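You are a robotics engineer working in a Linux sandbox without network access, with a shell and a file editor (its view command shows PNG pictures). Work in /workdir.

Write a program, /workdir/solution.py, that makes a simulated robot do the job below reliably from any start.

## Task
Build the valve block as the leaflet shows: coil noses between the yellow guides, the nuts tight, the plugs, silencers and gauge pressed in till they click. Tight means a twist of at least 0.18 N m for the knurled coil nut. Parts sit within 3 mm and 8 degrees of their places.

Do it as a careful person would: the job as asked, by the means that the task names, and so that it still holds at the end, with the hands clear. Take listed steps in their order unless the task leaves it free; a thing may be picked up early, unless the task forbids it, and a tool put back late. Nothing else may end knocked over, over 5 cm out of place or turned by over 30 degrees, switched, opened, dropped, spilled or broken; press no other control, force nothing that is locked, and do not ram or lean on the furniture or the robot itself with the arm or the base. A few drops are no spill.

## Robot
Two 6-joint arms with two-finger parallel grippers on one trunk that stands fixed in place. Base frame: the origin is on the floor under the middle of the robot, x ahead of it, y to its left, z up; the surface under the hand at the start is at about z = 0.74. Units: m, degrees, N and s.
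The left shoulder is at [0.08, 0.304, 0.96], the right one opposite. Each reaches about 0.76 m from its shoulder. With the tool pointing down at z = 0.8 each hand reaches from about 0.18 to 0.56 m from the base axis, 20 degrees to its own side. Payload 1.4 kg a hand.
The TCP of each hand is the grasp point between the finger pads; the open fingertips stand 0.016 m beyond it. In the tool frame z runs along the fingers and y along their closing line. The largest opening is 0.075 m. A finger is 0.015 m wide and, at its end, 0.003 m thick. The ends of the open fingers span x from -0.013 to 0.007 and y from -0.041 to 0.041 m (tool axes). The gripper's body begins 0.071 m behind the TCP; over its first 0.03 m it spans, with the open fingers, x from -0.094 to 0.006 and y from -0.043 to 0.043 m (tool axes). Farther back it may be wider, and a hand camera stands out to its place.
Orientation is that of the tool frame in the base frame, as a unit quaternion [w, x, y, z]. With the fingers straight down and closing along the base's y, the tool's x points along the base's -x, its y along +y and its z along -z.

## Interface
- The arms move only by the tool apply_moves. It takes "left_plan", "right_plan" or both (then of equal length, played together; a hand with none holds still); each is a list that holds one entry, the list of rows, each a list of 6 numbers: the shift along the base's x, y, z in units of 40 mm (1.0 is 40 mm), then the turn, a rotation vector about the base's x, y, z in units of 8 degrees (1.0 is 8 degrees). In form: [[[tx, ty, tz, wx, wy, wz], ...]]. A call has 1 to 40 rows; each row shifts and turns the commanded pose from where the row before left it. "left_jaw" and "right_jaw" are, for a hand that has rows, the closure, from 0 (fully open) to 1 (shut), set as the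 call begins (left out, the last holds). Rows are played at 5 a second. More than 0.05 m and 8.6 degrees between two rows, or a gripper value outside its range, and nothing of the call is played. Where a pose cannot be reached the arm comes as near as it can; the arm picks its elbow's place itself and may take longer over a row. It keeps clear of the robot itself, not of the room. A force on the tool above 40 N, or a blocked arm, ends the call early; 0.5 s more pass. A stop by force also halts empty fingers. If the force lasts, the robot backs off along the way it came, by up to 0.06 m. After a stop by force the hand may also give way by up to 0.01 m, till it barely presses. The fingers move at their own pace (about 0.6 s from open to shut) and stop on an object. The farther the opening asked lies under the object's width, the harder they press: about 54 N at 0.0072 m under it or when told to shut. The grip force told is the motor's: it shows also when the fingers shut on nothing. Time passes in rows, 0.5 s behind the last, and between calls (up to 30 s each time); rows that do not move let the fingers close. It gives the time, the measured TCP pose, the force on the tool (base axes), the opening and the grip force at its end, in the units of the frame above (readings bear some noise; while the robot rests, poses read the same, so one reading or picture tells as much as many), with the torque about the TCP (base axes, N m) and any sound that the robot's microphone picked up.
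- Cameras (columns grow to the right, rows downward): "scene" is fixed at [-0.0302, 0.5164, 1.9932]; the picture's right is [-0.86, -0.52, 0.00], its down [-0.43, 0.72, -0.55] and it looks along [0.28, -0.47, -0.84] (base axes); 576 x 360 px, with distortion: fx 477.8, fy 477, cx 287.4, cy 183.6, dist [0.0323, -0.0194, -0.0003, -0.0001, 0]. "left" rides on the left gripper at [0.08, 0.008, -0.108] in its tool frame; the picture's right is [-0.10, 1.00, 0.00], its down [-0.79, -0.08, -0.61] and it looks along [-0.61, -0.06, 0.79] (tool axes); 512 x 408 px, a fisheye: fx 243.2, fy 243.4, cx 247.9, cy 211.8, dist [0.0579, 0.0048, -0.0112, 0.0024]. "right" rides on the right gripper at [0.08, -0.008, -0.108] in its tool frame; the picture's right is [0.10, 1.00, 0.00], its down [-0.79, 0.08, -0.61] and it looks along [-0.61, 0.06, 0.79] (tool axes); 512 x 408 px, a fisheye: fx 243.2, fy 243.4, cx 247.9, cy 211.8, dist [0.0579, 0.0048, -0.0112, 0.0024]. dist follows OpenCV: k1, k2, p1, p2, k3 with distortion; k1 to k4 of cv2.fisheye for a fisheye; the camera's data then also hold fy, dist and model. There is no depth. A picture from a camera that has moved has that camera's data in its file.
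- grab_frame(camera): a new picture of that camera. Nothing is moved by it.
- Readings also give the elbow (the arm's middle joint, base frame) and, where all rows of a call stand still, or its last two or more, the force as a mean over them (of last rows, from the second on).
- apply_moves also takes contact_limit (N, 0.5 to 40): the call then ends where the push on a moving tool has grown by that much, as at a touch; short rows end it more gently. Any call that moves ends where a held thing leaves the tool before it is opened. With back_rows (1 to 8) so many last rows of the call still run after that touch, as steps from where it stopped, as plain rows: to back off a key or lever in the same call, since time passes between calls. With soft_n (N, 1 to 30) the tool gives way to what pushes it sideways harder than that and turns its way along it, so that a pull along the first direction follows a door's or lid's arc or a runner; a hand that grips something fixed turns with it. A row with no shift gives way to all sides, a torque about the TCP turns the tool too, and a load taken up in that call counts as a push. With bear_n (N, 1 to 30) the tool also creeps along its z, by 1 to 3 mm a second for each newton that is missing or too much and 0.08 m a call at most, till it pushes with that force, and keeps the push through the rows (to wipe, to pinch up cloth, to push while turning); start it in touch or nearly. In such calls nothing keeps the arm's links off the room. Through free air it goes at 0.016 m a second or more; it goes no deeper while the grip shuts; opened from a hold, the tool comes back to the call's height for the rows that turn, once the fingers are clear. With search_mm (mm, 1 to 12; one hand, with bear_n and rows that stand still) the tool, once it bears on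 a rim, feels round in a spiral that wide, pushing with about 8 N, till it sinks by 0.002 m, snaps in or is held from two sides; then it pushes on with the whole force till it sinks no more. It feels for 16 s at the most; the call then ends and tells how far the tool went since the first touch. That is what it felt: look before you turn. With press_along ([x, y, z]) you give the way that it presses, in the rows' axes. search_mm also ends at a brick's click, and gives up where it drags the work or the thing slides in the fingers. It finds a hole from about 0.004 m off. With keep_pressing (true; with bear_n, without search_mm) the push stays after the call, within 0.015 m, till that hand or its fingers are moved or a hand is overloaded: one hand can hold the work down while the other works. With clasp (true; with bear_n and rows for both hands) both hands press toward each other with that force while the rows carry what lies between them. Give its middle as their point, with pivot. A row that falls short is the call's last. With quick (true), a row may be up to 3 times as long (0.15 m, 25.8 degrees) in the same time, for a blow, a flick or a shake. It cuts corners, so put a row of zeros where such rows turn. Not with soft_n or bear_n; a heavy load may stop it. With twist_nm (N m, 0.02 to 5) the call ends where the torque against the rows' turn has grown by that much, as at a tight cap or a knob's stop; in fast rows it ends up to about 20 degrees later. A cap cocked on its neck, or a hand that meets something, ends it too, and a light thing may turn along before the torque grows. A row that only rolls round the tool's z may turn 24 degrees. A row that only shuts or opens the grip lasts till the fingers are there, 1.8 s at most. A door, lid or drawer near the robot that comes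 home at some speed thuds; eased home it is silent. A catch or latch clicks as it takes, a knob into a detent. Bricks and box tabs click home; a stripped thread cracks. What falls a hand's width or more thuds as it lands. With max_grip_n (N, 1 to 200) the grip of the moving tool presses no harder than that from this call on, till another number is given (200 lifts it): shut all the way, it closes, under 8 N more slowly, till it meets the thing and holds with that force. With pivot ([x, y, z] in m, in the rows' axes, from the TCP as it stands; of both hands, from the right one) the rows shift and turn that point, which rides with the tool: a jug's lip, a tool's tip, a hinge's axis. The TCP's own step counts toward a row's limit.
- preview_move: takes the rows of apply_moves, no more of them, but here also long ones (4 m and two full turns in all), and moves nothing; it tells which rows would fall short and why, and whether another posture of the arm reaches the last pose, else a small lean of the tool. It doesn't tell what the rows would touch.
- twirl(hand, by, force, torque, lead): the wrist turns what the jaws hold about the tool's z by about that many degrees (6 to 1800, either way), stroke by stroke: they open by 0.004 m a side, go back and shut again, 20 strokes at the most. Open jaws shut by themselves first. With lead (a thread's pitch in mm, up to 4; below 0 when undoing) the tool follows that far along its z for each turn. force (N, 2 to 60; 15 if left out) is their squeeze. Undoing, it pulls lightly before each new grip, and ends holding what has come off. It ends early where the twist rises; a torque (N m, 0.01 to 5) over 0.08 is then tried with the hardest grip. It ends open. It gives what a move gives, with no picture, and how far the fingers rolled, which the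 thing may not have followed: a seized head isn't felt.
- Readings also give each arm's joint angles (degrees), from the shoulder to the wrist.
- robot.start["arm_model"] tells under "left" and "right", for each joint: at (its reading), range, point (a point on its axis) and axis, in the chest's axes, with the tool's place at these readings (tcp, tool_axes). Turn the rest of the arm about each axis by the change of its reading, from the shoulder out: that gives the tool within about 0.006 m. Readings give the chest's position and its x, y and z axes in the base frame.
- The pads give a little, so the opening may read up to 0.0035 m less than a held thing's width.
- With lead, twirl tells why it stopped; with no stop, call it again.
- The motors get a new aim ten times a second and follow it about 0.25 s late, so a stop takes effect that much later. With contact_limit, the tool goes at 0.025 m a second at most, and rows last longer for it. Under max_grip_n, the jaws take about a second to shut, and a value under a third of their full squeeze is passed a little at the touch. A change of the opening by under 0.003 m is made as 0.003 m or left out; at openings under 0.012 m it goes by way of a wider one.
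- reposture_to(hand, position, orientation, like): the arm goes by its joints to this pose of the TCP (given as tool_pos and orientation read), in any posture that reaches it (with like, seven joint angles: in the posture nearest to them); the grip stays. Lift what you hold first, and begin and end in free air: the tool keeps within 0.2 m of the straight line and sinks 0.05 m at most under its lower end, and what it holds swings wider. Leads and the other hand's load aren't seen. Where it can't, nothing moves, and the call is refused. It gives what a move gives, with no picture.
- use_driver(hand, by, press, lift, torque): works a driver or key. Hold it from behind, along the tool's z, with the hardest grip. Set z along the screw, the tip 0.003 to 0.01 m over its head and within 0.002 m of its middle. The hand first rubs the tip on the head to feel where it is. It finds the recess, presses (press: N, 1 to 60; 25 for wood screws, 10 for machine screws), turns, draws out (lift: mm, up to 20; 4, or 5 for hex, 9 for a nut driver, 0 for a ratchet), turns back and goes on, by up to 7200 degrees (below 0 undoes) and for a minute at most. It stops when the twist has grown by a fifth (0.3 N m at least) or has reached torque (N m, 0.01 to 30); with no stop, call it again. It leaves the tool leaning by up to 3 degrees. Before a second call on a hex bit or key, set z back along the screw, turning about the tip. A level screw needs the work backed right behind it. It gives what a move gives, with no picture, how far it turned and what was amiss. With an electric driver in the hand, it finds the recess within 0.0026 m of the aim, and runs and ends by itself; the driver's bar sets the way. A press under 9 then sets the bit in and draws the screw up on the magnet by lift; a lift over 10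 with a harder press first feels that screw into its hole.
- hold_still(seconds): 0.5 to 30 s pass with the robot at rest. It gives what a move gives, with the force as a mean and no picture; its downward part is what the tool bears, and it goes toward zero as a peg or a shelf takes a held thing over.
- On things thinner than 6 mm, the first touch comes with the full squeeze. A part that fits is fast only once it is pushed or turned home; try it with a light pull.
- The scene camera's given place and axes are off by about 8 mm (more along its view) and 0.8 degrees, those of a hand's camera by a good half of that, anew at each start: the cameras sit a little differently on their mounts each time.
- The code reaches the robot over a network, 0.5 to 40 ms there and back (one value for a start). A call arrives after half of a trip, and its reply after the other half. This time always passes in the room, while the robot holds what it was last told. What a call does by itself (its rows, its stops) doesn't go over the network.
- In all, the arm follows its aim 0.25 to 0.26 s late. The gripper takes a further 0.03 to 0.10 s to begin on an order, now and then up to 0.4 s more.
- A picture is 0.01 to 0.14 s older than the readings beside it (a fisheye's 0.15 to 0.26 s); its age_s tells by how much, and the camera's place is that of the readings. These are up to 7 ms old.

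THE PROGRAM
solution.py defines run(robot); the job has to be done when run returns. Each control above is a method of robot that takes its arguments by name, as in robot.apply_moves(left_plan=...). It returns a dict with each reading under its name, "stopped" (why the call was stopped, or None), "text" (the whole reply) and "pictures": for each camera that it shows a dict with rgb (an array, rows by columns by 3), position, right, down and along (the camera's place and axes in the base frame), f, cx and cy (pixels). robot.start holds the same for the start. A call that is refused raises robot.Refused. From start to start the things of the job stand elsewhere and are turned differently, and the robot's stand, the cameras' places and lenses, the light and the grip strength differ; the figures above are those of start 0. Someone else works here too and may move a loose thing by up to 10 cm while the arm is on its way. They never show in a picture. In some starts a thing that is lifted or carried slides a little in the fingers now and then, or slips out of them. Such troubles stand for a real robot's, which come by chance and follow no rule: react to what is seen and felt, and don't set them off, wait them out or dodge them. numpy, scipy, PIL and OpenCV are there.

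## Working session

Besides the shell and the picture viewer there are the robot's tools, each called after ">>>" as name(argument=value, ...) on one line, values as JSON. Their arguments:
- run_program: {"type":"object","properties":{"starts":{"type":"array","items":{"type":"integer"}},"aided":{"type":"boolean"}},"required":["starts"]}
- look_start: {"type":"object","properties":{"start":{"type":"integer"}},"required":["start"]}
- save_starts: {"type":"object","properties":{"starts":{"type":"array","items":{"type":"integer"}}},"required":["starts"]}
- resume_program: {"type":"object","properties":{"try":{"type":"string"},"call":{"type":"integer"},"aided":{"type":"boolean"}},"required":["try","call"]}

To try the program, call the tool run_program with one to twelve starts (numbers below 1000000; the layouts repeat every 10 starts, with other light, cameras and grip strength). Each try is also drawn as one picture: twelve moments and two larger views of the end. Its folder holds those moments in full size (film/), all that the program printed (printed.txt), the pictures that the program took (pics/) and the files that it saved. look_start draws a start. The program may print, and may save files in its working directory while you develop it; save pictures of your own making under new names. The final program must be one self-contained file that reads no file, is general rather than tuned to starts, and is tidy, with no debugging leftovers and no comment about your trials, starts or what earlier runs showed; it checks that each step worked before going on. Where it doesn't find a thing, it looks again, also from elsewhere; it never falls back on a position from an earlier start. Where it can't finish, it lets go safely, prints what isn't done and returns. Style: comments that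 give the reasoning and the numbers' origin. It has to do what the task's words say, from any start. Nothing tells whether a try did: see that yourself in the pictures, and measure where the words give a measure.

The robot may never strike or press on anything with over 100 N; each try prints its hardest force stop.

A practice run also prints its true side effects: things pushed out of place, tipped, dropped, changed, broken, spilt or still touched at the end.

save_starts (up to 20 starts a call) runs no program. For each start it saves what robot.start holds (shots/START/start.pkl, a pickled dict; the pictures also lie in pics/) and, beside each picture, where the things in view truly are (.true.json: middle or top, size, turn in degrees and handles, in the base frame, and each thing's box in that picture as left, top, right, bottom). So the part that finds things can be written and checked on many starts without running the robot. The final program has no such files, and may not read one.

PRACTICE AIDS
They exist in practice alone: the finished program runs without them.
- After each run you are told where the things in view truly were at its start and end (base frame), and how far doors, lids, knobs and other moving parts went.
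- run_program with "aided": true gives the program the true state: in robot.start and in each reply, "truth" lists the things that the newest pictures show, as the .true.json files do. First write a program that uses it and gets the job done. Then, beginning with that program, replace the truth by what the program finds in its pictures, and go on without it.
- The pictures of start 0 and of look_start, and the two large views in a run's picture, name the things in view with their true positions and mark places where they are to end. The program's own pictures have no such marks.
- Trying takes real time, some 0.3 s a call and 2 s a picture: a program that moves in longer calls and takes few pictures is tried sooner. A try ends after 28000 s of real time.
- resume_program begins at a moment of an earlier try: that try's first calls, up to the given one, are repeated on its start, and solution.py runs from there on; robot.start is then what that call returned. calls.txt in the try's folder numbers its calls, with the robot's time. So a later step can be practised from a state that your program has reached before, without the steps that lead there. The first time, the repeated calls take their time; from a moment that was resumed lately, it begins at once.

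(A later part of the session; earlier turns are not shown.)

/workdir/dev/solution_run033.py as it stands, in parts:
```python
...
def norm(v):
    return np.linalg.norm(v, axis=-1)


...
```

View /workdir/runs/033_start105/film.png

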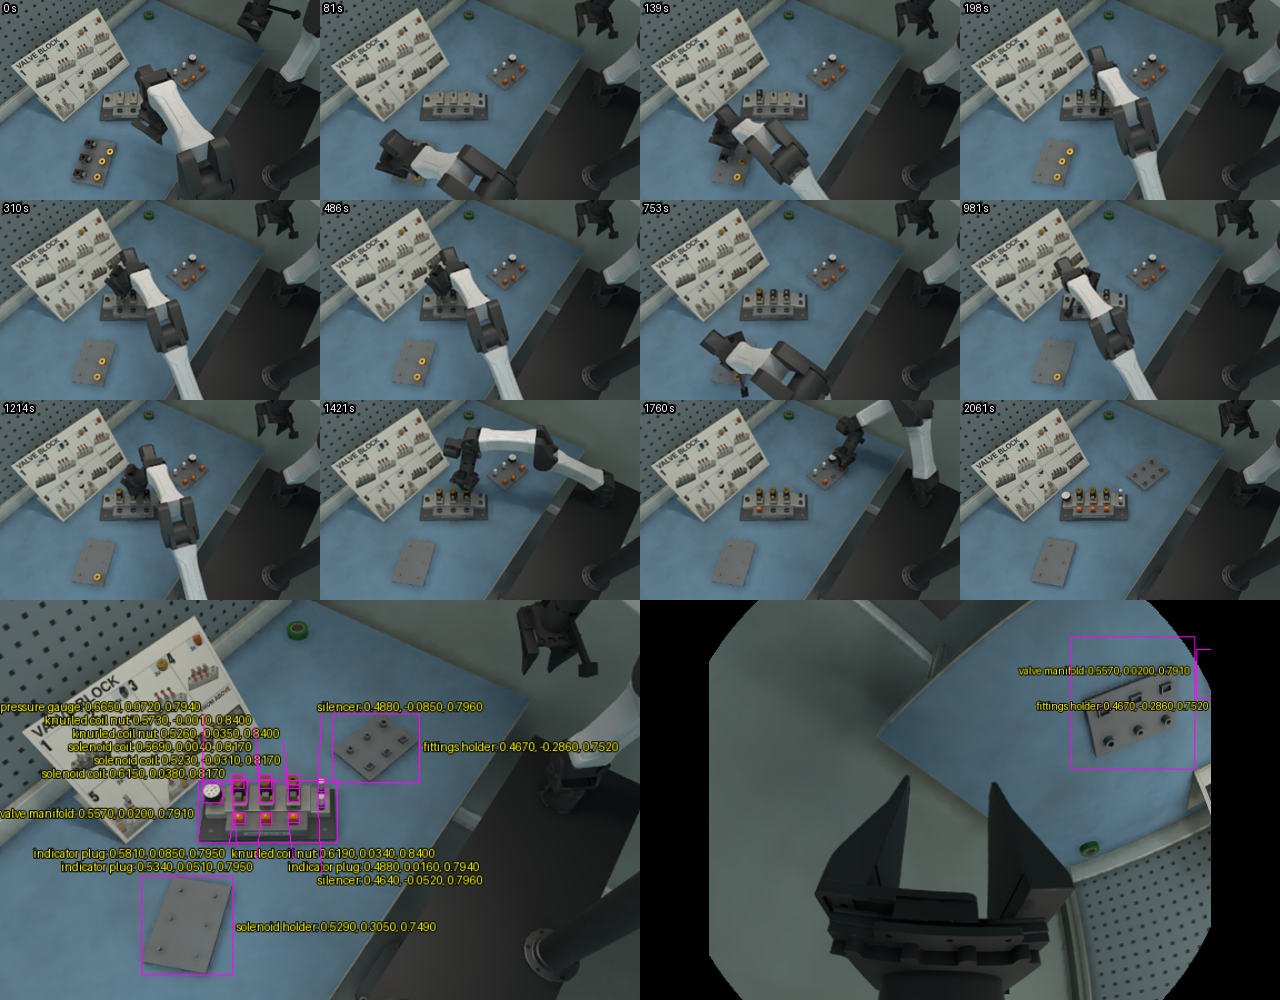

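```bash
cd /workdir && cat > dev/chk033.py <<'EOF'
import numpy as np
# manifold (x,y,yaw); coils (x,y,z,yaw); nuts; plugs; silencers; gauge  -- copied from the true end states of run 033
D={
100:((448,-192,7),[(503,-165,817,7),(445,-173,817,7),(387,-180,817,7)],[(445,-166,840),(502,-159,840),(387,-174,840)],[(510,-222,795,-173),(396,-237,794,7),(453,-230,794,-172)],[(559,-134,796),(565,-174,796)],[(328,-186,794)]),
101:((530,104,99),[(519,43,817,101),(501,158,817,98),(510,101,817,99)],[(504,100,840),(513,42,840),(496,157,840)],[(576,52,795,-79),(568,109,795,-82),(559,167,794,99)],[(509,220,796),(470,214,796)],[(526,-16,794)]),
102:((439,-182,-2),[(497,-164,817,-3),(439,-162,817,-3),(381,-159,817,-2)],[(498,-158,840),(440,-156,840),(382,-153,840)],[(437,-220,794,-3),(379,-217,795,-3),(495,-222,795,-3)],[(558,-144,796),(557,-184,796)],[(322,-155,794)]),
103:((548,109,94),[(532,49,817,96),(528,107,817,96),(524,166,817,94)],[(526,49,840),(519,165,840),(522,107,840)],[(590,54,794,-85),(586,112,795,94),(582,169,795,93)],[(538,226,796),(498,224,796)],[(534,-10,794)]),
104:((546,-14,-127),[(528,-73,817,-125),(563,-26,817,-125),(597,20,817,-129)],[(602,16,840),(567,-30,840),(532,-76,840)],[(481,-38,795,-127),(516,8,794,-127),(551,55,795,-126)],[(478,-110,796),(510,-134,796)],[(635,67,794)]),
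105:((557,20,-144),[(615,38,817,-145),(523,-31,817,-142),(569,4,817,-145)],[(526,-35,840),(573,-1,840),(619,34,840)],[(488,16,794,-144),(581,85,795,36),(534,51,795,-144)],[(464,-52,796),(488,-85,796)],[(665,72,794)]),
106:((454,-180,157),[(447,-198,817,157),(500,-221,817,158),(393,-175,817,157)],[(391,-181,840),(444,-204,840),(498,-226,840)],[(522,-167,794,157),(469,-145,795,-23),(415,-122,795,-23)],[(329,-174,796),(344,-137,796)],[(555,-245,794)]),
107:((585,125,-167),[(646,119,817,-165),(589,105,817,-167),(533,92,817,-165)],[(590,100,840),(534,87,840),(647,113,840)],[(632,175,795,-167),(576,162,794,-167),(519,149,794,-167)],[(470,96,796),(479,57,796)],[(704,131,794)]),
108:((404,-239,-179),[(404,-259,817,-179),(463,-258,817,-179),(347,-260,817,-179)],[(405,-265,840),(347,-266,840),(463,-264,840)],[(345,-202,795,1),(403,-201,795,-178),(461,-200,795,1)],[(286,-244,796),(287,-284,796)],[(523,-259,794)]),
109:((500,-156,158),[(438,-153,817,158),(493,-175,817,158),(546,-197,817,159)],[(436,-159,840),(490,-180,840),(544,-202,840)],[(567,-142,795,-22),(514,-121,794,-22),(460,-99,794,-22)],[(389,-115,796),(374,-152,796)],[(601,-220,794)]),
}
V=(-58,0,58)
S=[[(x,26.2-6) for x in V],[(x,26.2) for x in V],[(x,-38) for x in V],[(118.3,3.1),(118.3,43.1)],[(-118.1,22.1)]]
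for s,(m,*groups) in D.items():
    a=np.radians(m[2]); R=np.array([[np.cos(a),np.sin(a)],[-np.sin(a),np.cos(a)]])
    out=[]
    for name,g,seats in zip('coil nut plug sil gauge'.split(),groups,S):
        P=np.array([R@(np.array(p[:2])-m[:2]) for p in g]); d=np.linalg.norm(P[:,None]-np.array(seats),axis=2)
        assert len(set(d.argmin(1)))==len(seats)
        yaw=''
        if name=='coil': yaw=' yaw %d'%max(abs((p[3]-m[2]+180)%360-180) for p in g)
        if name=='plug': yaw=' yaw(mod180) %d flipped %d'%(max(abs((p[3]-m[2]+90)%180-90) for p in g),sum(abs((p[3]-m[2]+180)%360-180)>90 for p in g))
        out.append('%s %.1f%s'%(name,d.min(1).max(),yaw))
    print(s,' | '.join(out))
EOF
python3 dev/chk033.py; ls runs/033_start105/pics | wc -l; ls runs/033_start105/pics | head -5; awk '{ if ($4=="reposture_to" && prev=="apply_moves") printf "%s(%ss) ", $1,$2; prev=$4 }' runs/033_start105/calls.txt | cut -c1-3000; tail -3 runs/033_start105/calls.txt; grep -v "apply_moves$\|hold_still$\|grab_frame$\|reposture_to$" runs/033_start105/calls.txt | head
```

```text
100 coil 1.4 yaw 0 | nut 1.0 | plug 1.0 yaw(mod180) 1 flipped 2 | sil 1.4 | gauge 1.5
101 coil 0.6 yaw 2 | nut 1.0 | plug 1.1 yaw(mod180) 2 flipped 2 | sil 1.1 | gauge 0.7
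102 coil 1.1 yaw 1 | nut 0.8 | plug 1.2 yaw(mod180) 1 flipped 0 | sil 1.2 | gauge 0.8
103 coil 0.7 yaw 2 | nut 1.2 | plug 0.5 yaw(mod180) 1 flipped 1 | sil 1.6 | gauge 0.4
104 coil 0.9 yaw 2 | nut 0.6 | plug 0.9 yaw(mod180) 1 flipped 0 | sil 0.9 | gauge 0.3
105 coil 1.2 yaw 2 | nut 1.2 | plug 0.7 yaw(mod180) 0 flipped 1 | sil 1.5 | gauge 0.7
106 coil 1.1 yaw 1 | nut 1.2 | plug 0.7 yaw(mod180) 0 flipped 2 | sil 0.9 | gauge 1.8
107 coil 0.6 yaw 2 | nut 1.0 | plug 1.0 yaw(mod180) 0 flipped 0 | sil 0.8 | gauge 1.4
108 coil 0.7 yaw 0 | nut 0.6 | plug 0.3 yaw(mod180) 1 flipped 2 | sil 0.6 | gauge 0.5
109 coil 0.7 yaw 1 | nut 0.6 | plug 1.1 yaw(mod180) 0 flipped 3 | sil 0.5 | gauge 0.8
224
000_left.json
000_left.png
000_right.json
000_right.png
000_scene.json
39(100.7s) 54(123.5s) 85(170.9s) 115(215.3s) 147(267.9s) 176(325.9s) 199(373.6s) 221(421.2s) 243(467.6s) 265(515.4s) 286(562.3s) 307(608.2s) 332(657.9s) 352(702.5s) 363(720.1s) 370(730.9s) 377(739.4s) 398(775.1s) 413(800.1s) 435(860.1s) 464(931.5s) 485(989.1s) 507(1048.3s) 536(1119.2s) 558(1176.0s) 577(1222.9s) 584(1233.6s) 592(1243.9s) 613(1279.3s) 653(1374.9s) 679(1442.4s) 705(1510.6s) 727(1567.9s) 750(1626.1s) 757(1637.4s) 764(1651.4s) 771(1659.4s) 792(1694.4s) 809(1736.0s) 828(1771.3s) 844(1810.5s) 863(1844.2s) 885(1877.6s) 902(1906.2s) 930(1953.4s) 954(2006.3s) 978(2048.9s) 
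982 2054.9 s hold_still
983 2054.9 s grab_frame
984 2060.8 s apply_moves
```

View /workdir/runs/033_start106/film.png

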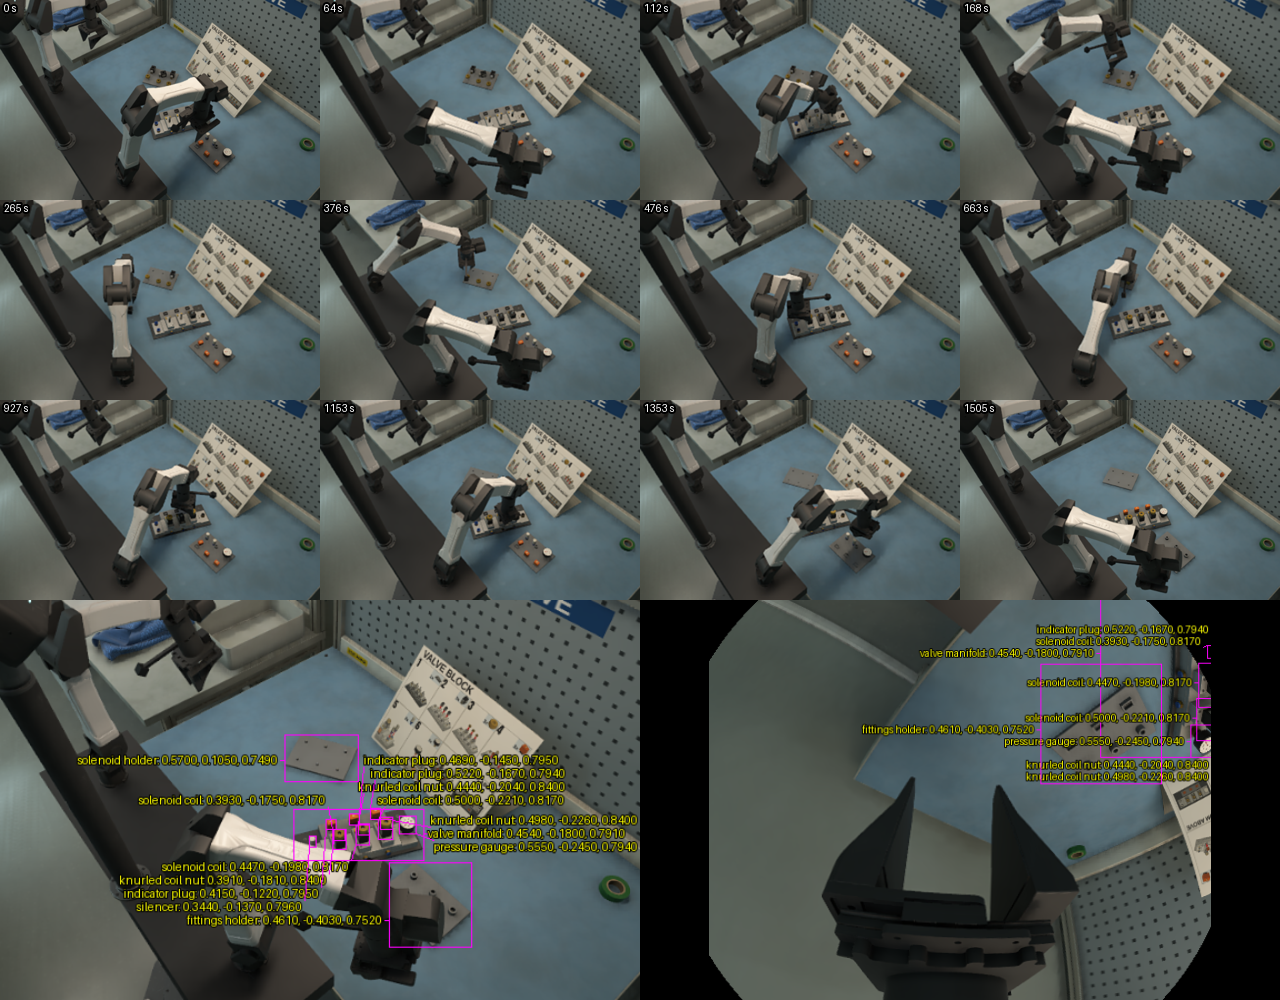

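```bash
cd /workdir && python3 - <<'EOF'
L=[l.split() for l in open('runs/033_start105/calls.txt')]
for i in range(2,len(L)-1):
    if L[i][3]=='reposture_to' and L[i+1][3]!='hold_still':
        print([ (l[0],l[1],l[3][:5]) for l in L[i-3:i+6]])
EOF
ls runs/033_start105/pics | tr '\n' ' ' | cut -c1-1500; cat runs/033_start105/pics/$(ls runs/033_start105/pics | grep json | sed -n 20p)
```

```text
[('349', '695.5', 'apply'), ('350', '696.4', 'apply'), ('351', '701.8', 'apply'), ('352', '702.5', 'repos'), ('353', '703.4', 'apply'), ('354', '707.3', 'apply'), ('355', '708.6', 'apply'), ('356', '710.0', 'apply'), ('357', '711.3', 'apply')]
[('360', '714.6', 'apply'), ('361', '715.7', 'apply'), ('362', '719.4', 'apply'), ('363', '720.1', 'repos'), ('364', '721.3', 'apply'), ('365', '723.2', 'apply'), ('366', '724.6', 'apply'), ('367', '725.8', 'apply'), ('368', '726.7', 'apply')]
[('367', '725.8', 'apply'), ('368', '726.7', 'apply'), ('369', '730.2', 'apply'), ('370', '730.9', 'repos'), ('371', '732.1', 'apply'), ('372', '734.0', 'apply'), ('373', '735.4', 'apply'), ('374', '736.1', 'apply'), ('375', '737.0', 'apply')]
[('374', '736.1', 'apply'), ('375', '737.0', 'apply'), ('376', '738.6', 'apply'), ('377', '739.4', 'repos'), ('378', '740.3', 'apply'), ('379', '741.6', 'apply'), ('380', '743.7', 'apply'), ('381', '744.7', 'hold_'), ('382', '744.7', 'grab_')]
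[('574', '1216.1', 'apply'), ('575', '1217.0', 'apply'), ('576', '1222.2', 'apply'), ('577', '1222.9', 'repos'), ('578', '1223.6', 'apply'), ('579', '1226.9', 'apply'), ('580', '1228.2', 'apply'), ('581', '1229.4', 'apply'), ('582', '1230.3', 'apply')]
[('581', '1229.4', 'apply'), ('582', '1230.3', 'apply'), ('583', '1232.9', 'apply'), ('584', '1233.6', 'repos'), ('585', '1234.8', 'apply'), ('586', '1236.6', 'apply'), ('587', '1237.9', 'apply'), ('588', '1239.2', 'apply'), ('589', '1240.4', 'apply')]
[('589', '1240.4', 'apply'), ('590', '1241.4', 'apply'), ('591', '1243.2', 'apply'), ('592', '1243.9', 'repos'), ('593', '1244.8', 'apply'), ('594', '1246.3', 'apply'), ('595', '1248.5', 'apply'), ('596', '1249.5', 'hold_'), ('597', '1249.5', 'grab_')]
[('754', '1630.3', 'apply'), ('755', '1631.2', 'apply'), ('756', '1636.7', 'apply'), ('757', '1637.4', 'repos'), ('758', '1638.6', 'apply'), ('759', '1643.0', 'apply'), ('760', '1644.3', 'apply'), ('761', '1645.5', 'apply'), ('762', '1646.4', 'apply')]
[('761', '1645.5', 'apply'), ('762', '1646.4', 'apply'), ('763', '1650.7', 'apply'), ('764', '1651.4', 'repos'), ('765', '1652.1', 'apply'), ('766', '1654.2', 'apply'), ('767', '1655.5', 'apply'), ('768', '1656.7', 'apply'), ('769', '1657.6', 'apply')]
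[('768', '1656.7', 'apply'), ('769', '1657.6', 'apply'), ('770', '1658.7', 'apply'), ('771', '1659.4', 'repos'), ('772', '1660.1', 'apply'), ('773', '1661.4', 'apply'), ('774', '1664.3', 'apply'), ('775', '1665.3', 'hold_'), ('776', '1665.4', 'grab_')]
[('806', '1713.7', 'apply'), ('807', '1717.8', 'apply'), ('808', '1735.3', 'apply'), ('809', '1736.0', 'repos'), ('810', '1740.0', 'apply'), ('811', '1741.2', 'apply'), ('812', '1743.1', 'apply'), ('813', '1744.1', 'hold_'), ('814', '1744.1', 'grab_')]
[('841', '1788.3', 'apply'), ('842', '1792.4', 'apply'), ('843', '1809.8', 'apply'), ('844', '1810.5', 'repos'), ('845', '1814.2', 'apply'), ('846', '1815.5', 'apply'), ('847', '1817.4', 'apply'), ('848', '1818.4', 'hold_'), ('849', '1818.4', 'grab_')]
[('975', '2041.7', 'apply'), ('976', '2045.4', 'apply'), ('977', '2048.2', 'apply'), ('978', '2048.9', 'repos'), ('979', '2050.9', 'apply'), ('980', '2052.9', 'apply'), ('981', '2053.9', 'hold_'), ('982', '2054.9', 'hold_'), ('983', '2054.9', 'grab_')]
000_left.json 000_left.png 000_right.json 000_right.png 000_scene.json 000_scene.png 006_left.json 006_left.png 011_right.json 011_right.png 014_left.json 014_left.png 020_right.json 020_right.png 026_right.json 026_right.png 032_left.json 032_left.png 036_left.json 036_left.png 040_left.json 040_left.png 043_left.json 043_left.png 052_left.json 052_left.png 056_left.json 056_left.png 071_left.json 071_left.png 075_left.json 075_left.png 078_left.json 078_left.png 082_left.json 082_left.png 090_left.json 090_left.png 093_left.json 093_left.png 1000_right.json 1000_right.png 1003_right.json 1003_right.png 1006_right.json 1006_right.png 1012_right.json 1012_right.png 1020_left.json 1020_left.png 1023_left.json 1023_left.png 1026_left.json 1026_left.png 1032_left.json 1032_left.png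 1035_left.json 1035_left.png 1047_left.json 1047_left.png 106_left.json 106_left.png 110_left.json 110_left.png 113_left.json 113_left.png 116_left.json 116_left.png 123_left.json 123_left.png 127_left.json 127_left.png 140_left.json 140_left.png 144_left.json 144_left.png 147_left.json 147_left.png 150_left.json 150_left.png 157_left.json 157_left.png 160_left.json 160_left.png 176_left.json 176_left.png 179_left.json 179_left.png 209_left.json 209_left.png 234_left.json 234_left.png 258_left.json 258_left.png 282_left.json 282_left.png 306_left.json 306_left.png 328_left.json 328_left.png 352_left.json 352_left.png 377_left.json 377_left.png 427_left.json 427_left.png 431_left.json 431_left.png 434_
{"position": [0.4965, 0.1091, 0.8964], "right": [0.829, 0.558, 0.0361], "down": [0.0926, -0.2008, 0.9752], "along": [0.5514, -0.8052, -0.2182], "f": 243.2, "cx": 247.9, "cy": 211.8, "fy": 243.4, "dist": [0.0579, 0.0048, -0.0112, 0.0024], "model": "fisheye", "age_s": 0.166}
```

```bash
cd /workdir && ls -t dev/*.py | head -60 | tr '\n' ' '; echo; cat src/70_plan.py
```

```text
dev/chk033.py dev/solution_run033.py dev/log.py dev/xf.py dev/t70.py dev/e70.py dev/t64.py dev/t63.py dev/t62.py dev/t61.py dev/xh.py dev/t60.py dev/t59.py dev/t58.py dev/t57.py dev/t56.py dev/t55.py dev/xg.py dev/t54.py dev/t53.py dev/t52.py dev/t51.py dev/xe.py dev/t50.py dev/xc.py dev/t49.py dev/t48.py dev/t47.py dev/t46.py dev/t45.py dev/drops.py dev/xd.py dev/t44.py dev/t43.py dev/t39.py dev/t42.py dev/t41.py dev/xb.py dev/t40.py dev/t38.py dev/fake.py dev/sw.py dev/t37.py dev/t36.py dev/x9.py dev/t35.py dev/t34.py dev/x8.py dev/t33.py dev/t32.py dev/t31.py dev/t30.py dev/dims.py dev/picks.py dev/x7.py dev/ed.py dev/t29.py dev/t16.py dev/t28.py dev/x6.py 
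# ---------------------------------------------------------------------------
# Choosing grips and ways.  With the fingers straight down an arm reaches only
# about 500 mm, so far places need a tilted hand, and where no one grip suits
# both ends a part is set down on the bench in between and taken anew.
# ---------------------------------------------------------------------------

# The grip point's height on the part and its distance beyond the TCP; then, for each side
# from which the part can be taken: the azimuth, the width there and the y of its middle.
HOLDS = {
    "coil": (19, 6, [(0, 42.5, -6.45), (90, 24, 0), (180, 42.5, -6.45), (270, 24, 0)]),
    "nut": (11, 9, [(0, 25.6, 0)]),
    "plug": (24, 8, [(0, 15.4, 0), (90, 21, 0)]),
    "silencer": (34, 3, [(0, 15.6, 0)]),
    "gauge": (33, 6, [(0, 39.4, 0)]),
}
# A fallen part is taken at this height on it, from any side, and with the very fingertips if need be.
WAISTS = {"coil": 15, "nut": 10, "plug": 19, "silencer": 32, "gauge": 32.5}
# At this tilt an upright push passes through the soft wrist joints and does not bend them.
BEST_TILT = 13
GAP = 11.0          # by how much the fingers open wider than a part
# The trunk's plate ends at this x and z, and an upper arm is this thick, by where
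# preview_move finds the body in the way.
PLATE_FRONT, PLATE_TOP, LINK_RADIUS = 165.0, 856.0, 46.0


class Grip:
    """A way to hold a part: `tool` is the hand's pose in the part's frame.

    The pads close along the y axis of `line`, a pose at the grip point, and `tilt` turns the hand
    about that axis.  In a rough grip the part may swing round, so its width there is only a guess.
    """

    def __init__(self, line, width, tilt, depth, rough=False):
        self.tool = line @ pose(matrix=hand_down(0, tilt * DEG)) @ pose(-UP * depth)
        self.width, self.tilt, self.rough = width, tilt, rough


def side_grips(kind, height, tilts, depths):
    return [Grip(upright(0, middle, height, azimuth * DEG), width, tilt, depth)
            for azimuth, width, middle in HOLDS[kind][2] for tilt in tilts for depth in depths]


def rough_grips(kind):
    """Grips from every direction, each centred on the part's extent along its closing line."""
    shape, waist, grips = SHAPES[kind], UP * WAISTS[kind], []
    for azimuth, slant in itertools.product(np.arange(0, PERIOD[kind] or 1e-3, 30 * DEG), range(-90, 91, 30)):
        turn = rotation(UP * azimuth) @ rotation((slant * DEG, 0, 0))
        low, high = -shape.depth(turn[:, 1]), shape.depth(-turn[:, 1])
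        line = pose(waist + turn[:, 1] * ((low + high) / 2 - waist @ turn[:, 1]), turn)
        grips += [Grip(line, round(high - low), tilt, depth, True)
                  for tilt in range(-180, 180, 15) for depth in (10, 14.5, 17.5)]
    return grips


GRIPS = {kind: side_grips(kind, height, range(-30, 61, 5), [depth]) for kind, (height, depth, _) in HOLDS.items()}
FALLEN_GRIPS = {kind: side_grips(kind, height, range(-180, 180, 5), (10, 14.5)) for kind, height in WAISTS.items()}


def turned_like(kind, place, model):
    """Of the poses that cannot be told from `place`, the one whose turn is nearest to the model's."""
    turn = yaw_of(inverse(place) @ model)
    return place @ upright(0, 0, 0, turn - wrap(turn, PERIOD[kind]) if PERIOD[kind] else turn)


@functools.lru_cache(None)
def hand_balls(opening, mirror):
    """Balls (x, y, z, radius) that stand for the hand in the tool frame, as it meets the bench at various tilts."""
    back, waist, instep, heel = np.array([(-7, 2.5, 15.5), (-28, 2, -12), (-52, 2, -36), (-90.5, 3, -50)])
    blade = np.vstack([between(TIP, KNEE, 5), between(KNEE, HIP, 4)[1:], between(TIP, KNEE, 3) * (1, 0, 1),
                       between(back, waist, 5), between(waist, instep, 3)[1:], between(instep, heel, 3)[1:],
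                       [(1, 3, 15.5), (-2, 5, 0), (-8, 6, -12), (-14, 11, -32), (-30, 12, -50), (-90.5, 20, -50)]])
    balls = [np.c_[on_finger(blade, opening, finger), np.zeros(len(blade))] for finger in (1, -1)]
    side = max(31, opening / 2 + 13)
    section = ((-side, -75), (0, -75), (side, -75), (-31, -93), (31, -93))
    balls += [[(x, y, z, 13) for x in (-82, -56, -30, -3) for y, z in section],
              [(84, -8 * mirror, -116, 18), (40, 0, -118, 12), (-44, 0, -125, 42), (-44, 0, -166, 48)]]
    return np.vstack(balls)


def placed(balls, tools):
    return balls[:, :3] @ np.swapaxes(tools[:, :3, :3], 1, 2) + tools[:, None, :3, 3]


def off_the_body(arm, tools, balls):
    """The balls' distances from the robot itself, which its controller reckons from the readings."""
    readings, joints, _ = forward(arm.shoulder, arm.calibration.joints(tools))
    points, root, link = placed(balls, readings), joints[:, 1:2], joints[:, 2:3] - joints[:, 1:2]
    along = np.clip(((points - root) * link).sum(-1, keepdims=True) / UPPER_ARM ** 2, 0, 1)
    return np.minimum(norm(points - root - along * link) - LINK_RADIUS,
                      np.maximum(points[..., 0] - PLATE_FRONT, points[..., 2] - PLATE_TOP))


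def room(world, arm, tools, opening, without=(), load=None):
    """The least gap between the hand at each pose and what is known; `load` adds the balls of a held part."""
    balls = hand_balls(round(opening), arm.mirror)
    if load is not None:
        balls = np.vstack([balls, load])
    points = placed(balls, tools)
    right, left = world.bench_sides()
    gaps = np.minimum.reduce([points[..., 2] - BENCH_TOP, points[..., 1] - right - 25, left + 60 - points[..., 1],
                              off_the_body(arm, tools, balls) - 20])
    for body in world.scene(*without):
        local = carry(inverse(body.pose), points)
        outside = np.maximum(body.shape.corners[0] - local, local - body.shape.corners[-1]).max(-1)
        near = outside < balls[:, 3] + 25
        # The leaflet's place is known less well than the others'.
        gaps[near] = np.minimum(gaps[near], body.shape.clearance(local[near]) - 8 * (body is world.leaflet))
    return (gaps - balls[:, 3]).min(1)


def slack(arm, tools):
    """How far the joints stay from their limits at these poses.

    A nearly straight elbow has little reach left in it, so there 2.5 mm count as a degree.
    """
    q = arm.calibration.joints(tools)
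    reach = (UPPER_ARM + FOREARM) * (np.cos((JOINT_LOW[2] - KINK) / 2) - np.cos(np.maximum(q[..., 2] - KINK, 0) / 2))
    return np.minimum(np.minimum(q - JOINT_LOW, JOINT_HIGH - q).min(-1), reach / 2.5 * DEG)


def mishaps_near(world, tools):
    """How often something went wrong with the hand at, or straight above, each of these poses."""
    count = np.zeros(len(tools))
    for mishap in world.mishaps:
        alike_turn = np.einsum("nij,ij->n", tools[:, :3, :3], mishap[:3, :3]) > 1 + 2 * np.cos(18 * DEG)
        count += alike_turn & (norm(tools[:, :2, 3] - mishap[:2, 3]) < 15)
    return count


def awkwardness(world, arm, tools, width, without, height):
    """A cost for coming straight down to each pose from this height; infinite where the hand cannot."""
    column = tools[:, None] + np.multiply.outer(np.linspace(0, height, 3), pose(UP) - np.eye(4))
    margin, cost = slack(arm, column).min(1), np.full(len(tools), np.inf)
    able = margin > 2 * DEG
    if able.any():
        gap = room(world, arm, column[able].reshape(-1, 4, 4), width + GAP, without).reshape(able.sum(), -1).min(1)
        gap = np.minimum(gap, room(world, arm, tools[able], width, without))
        cost[able] = np.where(gap > 1, 6 / np.clip(gap, 1, 12) + 6 * DEG / np.minimum(margin[able], 20 * DEG), np.inf)
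    return cost + 2 * mishaps_near(world, tools)


def grip_costs(world, arm, part, place, grips, height=28):
    """The awkwardness of each grip (columns) for each way round (rows) that the part may be at a place."""
    tools = alike(part.name, place)[:, None] @ np.array([grip.tool for grip in grips])
    widths, slant = np.array([grip.width for grip in grips]), np.abs(tools[..., 2, 1])
    costs = np.full(slant.shape, np.inf)
    for width in set(widths):
        # Only a hand that comes from above, its closing line near level, is worth working out.
        worth = (widths == width) & (tools[..., 2, 2] < -0.45) & (slant < 0.45)
        if worth.any():
            costs[worth] = awkwardness(world, arm, tools[worth], width, [part], height) + 6 * slant[worth]
    return costs


def seat_costs(world, arms, part, seat, grips):
    """For each arm (rows) and grip (columns), the awkwardness of pressing the part into its seat."""
    pressing = np.array([((grip.tilt - BEST_TILT) / 22) ** 2 for grip in grips])
    return pressing + [grip_costs(world, arm, part, seat, grips, ENTRY[part.name][0] + 10).min(0) for arm in arms]


def free_spots(world, arms, count=4):
    """Places on the bare bench, well away from all things and its edges, that both arms reach best."""
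    roomy = cv2.erode(world.bare.astype(np.uint8), np.ones((9, 9)), borderValue=0) > 0
    spots = MAP[roomy & (MAP[..., 0] >= PLATE_FRONT + 115)]
    gap = np.min([body.shape.clearance(carry(inverse(body.pose), spots)) for body in world.scene()], axis=0)
    cost = np.max([norm(spots[:, :2] - arm.shoulder[:2]) for arm in arms], axis=0) - 2 * np.minimum(gap, 90)
    return [place for _, place in distinct(zip(-cost[gap > 45], map(pose, spots[gap > 45])), 110, 1, count)]


def plan_leg(world, arms, parts, seat):
    """The next carry that brings one of these like parts toward the seat, or None.

    Gives the arm, the part, its pose as it is to be gripped, the grip, and where it goes.  A
    grip turns a part by up to 90 degrees, so one that is upside down needs two stops on the bench.
    """
    if not parts:
        return None
    kind, fallen = parts[0].name, not stands(parts[0].pose)
    grips = GRIPS[kind] + FALLEN_GRIPS[kind] * fallen
    taking = np.array([[grip_costs(world, arm, part, part.pose, grips) for arm in arms] for part in parts])
    # In the very fingertips a part's place is some millimetres in doubt, so one that can stand is stood up first.
    spindly = kind in ("silencer", "gauge")
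    doubt = 5 * (np.arange(len(grips)) >= len(GRIPS[kind])) * (not spindly)
    putting = onward = seat_costs(world, arms, parts[0], seat, grips) + doubt
    stops = []
    if (taking + putting[:, None]).min() > 6:
        turns = attitudes(kind, RESTS[kind][:1], 15) + attitudes(kind, RESTS[kind][1:] * fallen, 30)
        stops = [at_level(SHAPES[kind], spot @ turn, BENCH_TOP) for spot in free_spots(world, arms) for turn in turns]
    if stops:
        there = np.array([[grip_costs(world, arm, parts[0], stop, grips).min(0) for arm in arms] for stop in stops])
        # Each stop takes time and is one more chance for a slip; on a thin stem a part may topple.
        extra = np.array([5 if stands(stop) and spindly else 2.5 for stop in stops])
        for _ in range(3):
            via = there + ((there + onward).min((1, 2)) + extra)[:, None, None]
            onward = np.minimum(putting, via.min(0))
    total = taking + onward[:, None]
    if np.isinf(total.min()):
        return None
    p, a, way_round, g = np.unravel_index(total.argmin(), total.shape)
    goal = seat if onward[a, g] == putting[a, g] else stops[via[:, a, g].argmin()]
    return arms[a], parts[p], alike(kind, parts[p].pose)[way_round], grips[g], goal


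def plan_rescue(world, arms, parts):
    """Like `plan_leg`, but any grip will do, and the part only goes to the bare bench, where it can be dealt with."""
    kind = parts[0].name
    for grips in (GRIPS[kind] + FALLEN_GRIPS[kind], rough_grips(kind)):
        taking = np.array([[grip_costs(world, arm, part, part.pose, grips) for arm in arms] for part in parts])
        if np.isfinite(taking.min()):
            p, a, way_round, g = np.unravel_index(taking.argmin(), taking.shape)
            return arms[a], parts[p], alike(kind, parts[p].pose)[way_round], grips[g], None
    return None


def load_balls(arm):
    if not arm.held:
        return None
    shape = arm.held.shape
    middles = np.vstack([shape.middle - shape.half * UP, shape.middle + shape.half * UP])
    ring = np.array([(1, 1, 0), (1, -1, 0), (-1, 1, 0), (-1, -1, 0)]) * 0.85
    points = (middles[:, None] + ring * np.tile(shape.half, (2, 1))[:, None]).reshape(-1, 3)
    return np.c_[carry(arm.grip, points), np.zeros(len(points))]


def joint_line(a, b):
    return between(a, b, int(np.abs((b - a) / PACE).max()) + 2)[1:]


def way(world, arm, goal, opening):
    """Joint angles that lead to the goal: up, across and down, no higher than needed."""
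    def raised(tool, rise):
        return within_limits(arm.calibration.joints(shifted(tool, UP * rise)))

    def gaps(path):
        return room(world, arm, arm.calibration.tool(path), opening, [arm.held], load_balls(arm))

    start, best = arm.tool, (-np.inf, None)
    for up, down in sorted(itertools.product((0, 25, 50, 90, 140, 200), repeat=2), key=sum):
        first = [raised(start, rise) for rise in np.linspace(0, up, int(up / 20) + 2)[1:]] if up else [arm.q]
        last = [raised(goal, rise) for rise in np.linspace(down, 0, int(down / 20) + 2)] if down else [raised(goal, 0)]
        middle = joint_line(first[-1], last[0])
        # Moving fast, the arm trails and sags by up to 15 mm; on a short way it keeps closer.
        spare = gaps(middle).min() - min(18, 0.3 * norm(goal[:3, 3] - start[:3, 3]))
        if spare > best[0]:
            best = (spare, np.vstack([first, middle, last[1:] + last[-1:] * 2]))
        if spare > 0:
            break
    if best[0] < -12:
        raise Unreachable("no free way")
    return best[1]


def viewpoint(world, arm, point, distance, side, slope):
    """A hand pose that shows the point above the fingers, as near to this side and tilt (degrees) as the arm can."""
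    toward = np.arctan2(*(point - arm.shoulder)[1::-1])
    choices = np.array(list(itertools.product(np.arange(-75, 76, 15), np.arange(-5, 60, 5), (1, 1.2, 1.5, 2, 2.6))))
    axes = np.array([hand_down(toward + turn * DEG, tilt * DEG) for turn, tilt, _ in choices])
    # This direction of the tool frame lies midway between the fingertips and the picture's top.
    sight = np.array([-0.3, 0, 0.954]) * distance * choices[:, 2:] + arm.calibration.mount[:3, 3]
    tools = np.array([pose(point - r @ s, r) for r, s in zip(axes, sight)])
    cost = np.abs(choices[:, 0] - side) / 20 + np.abs(choices[:, 1] - slope) / 15 + 5 * (choices[:, 2] - 1)
    able = slack(arm, tools) > 3 * DEG
    able[able] = room(world, arm, tools[able], FULL_OPENING, [arm.held], load_balls(arm)) > 22
    if not able.any():
        raise Unreachable("no place to look from")
    return tools[able][cost[able].argmin()]
```

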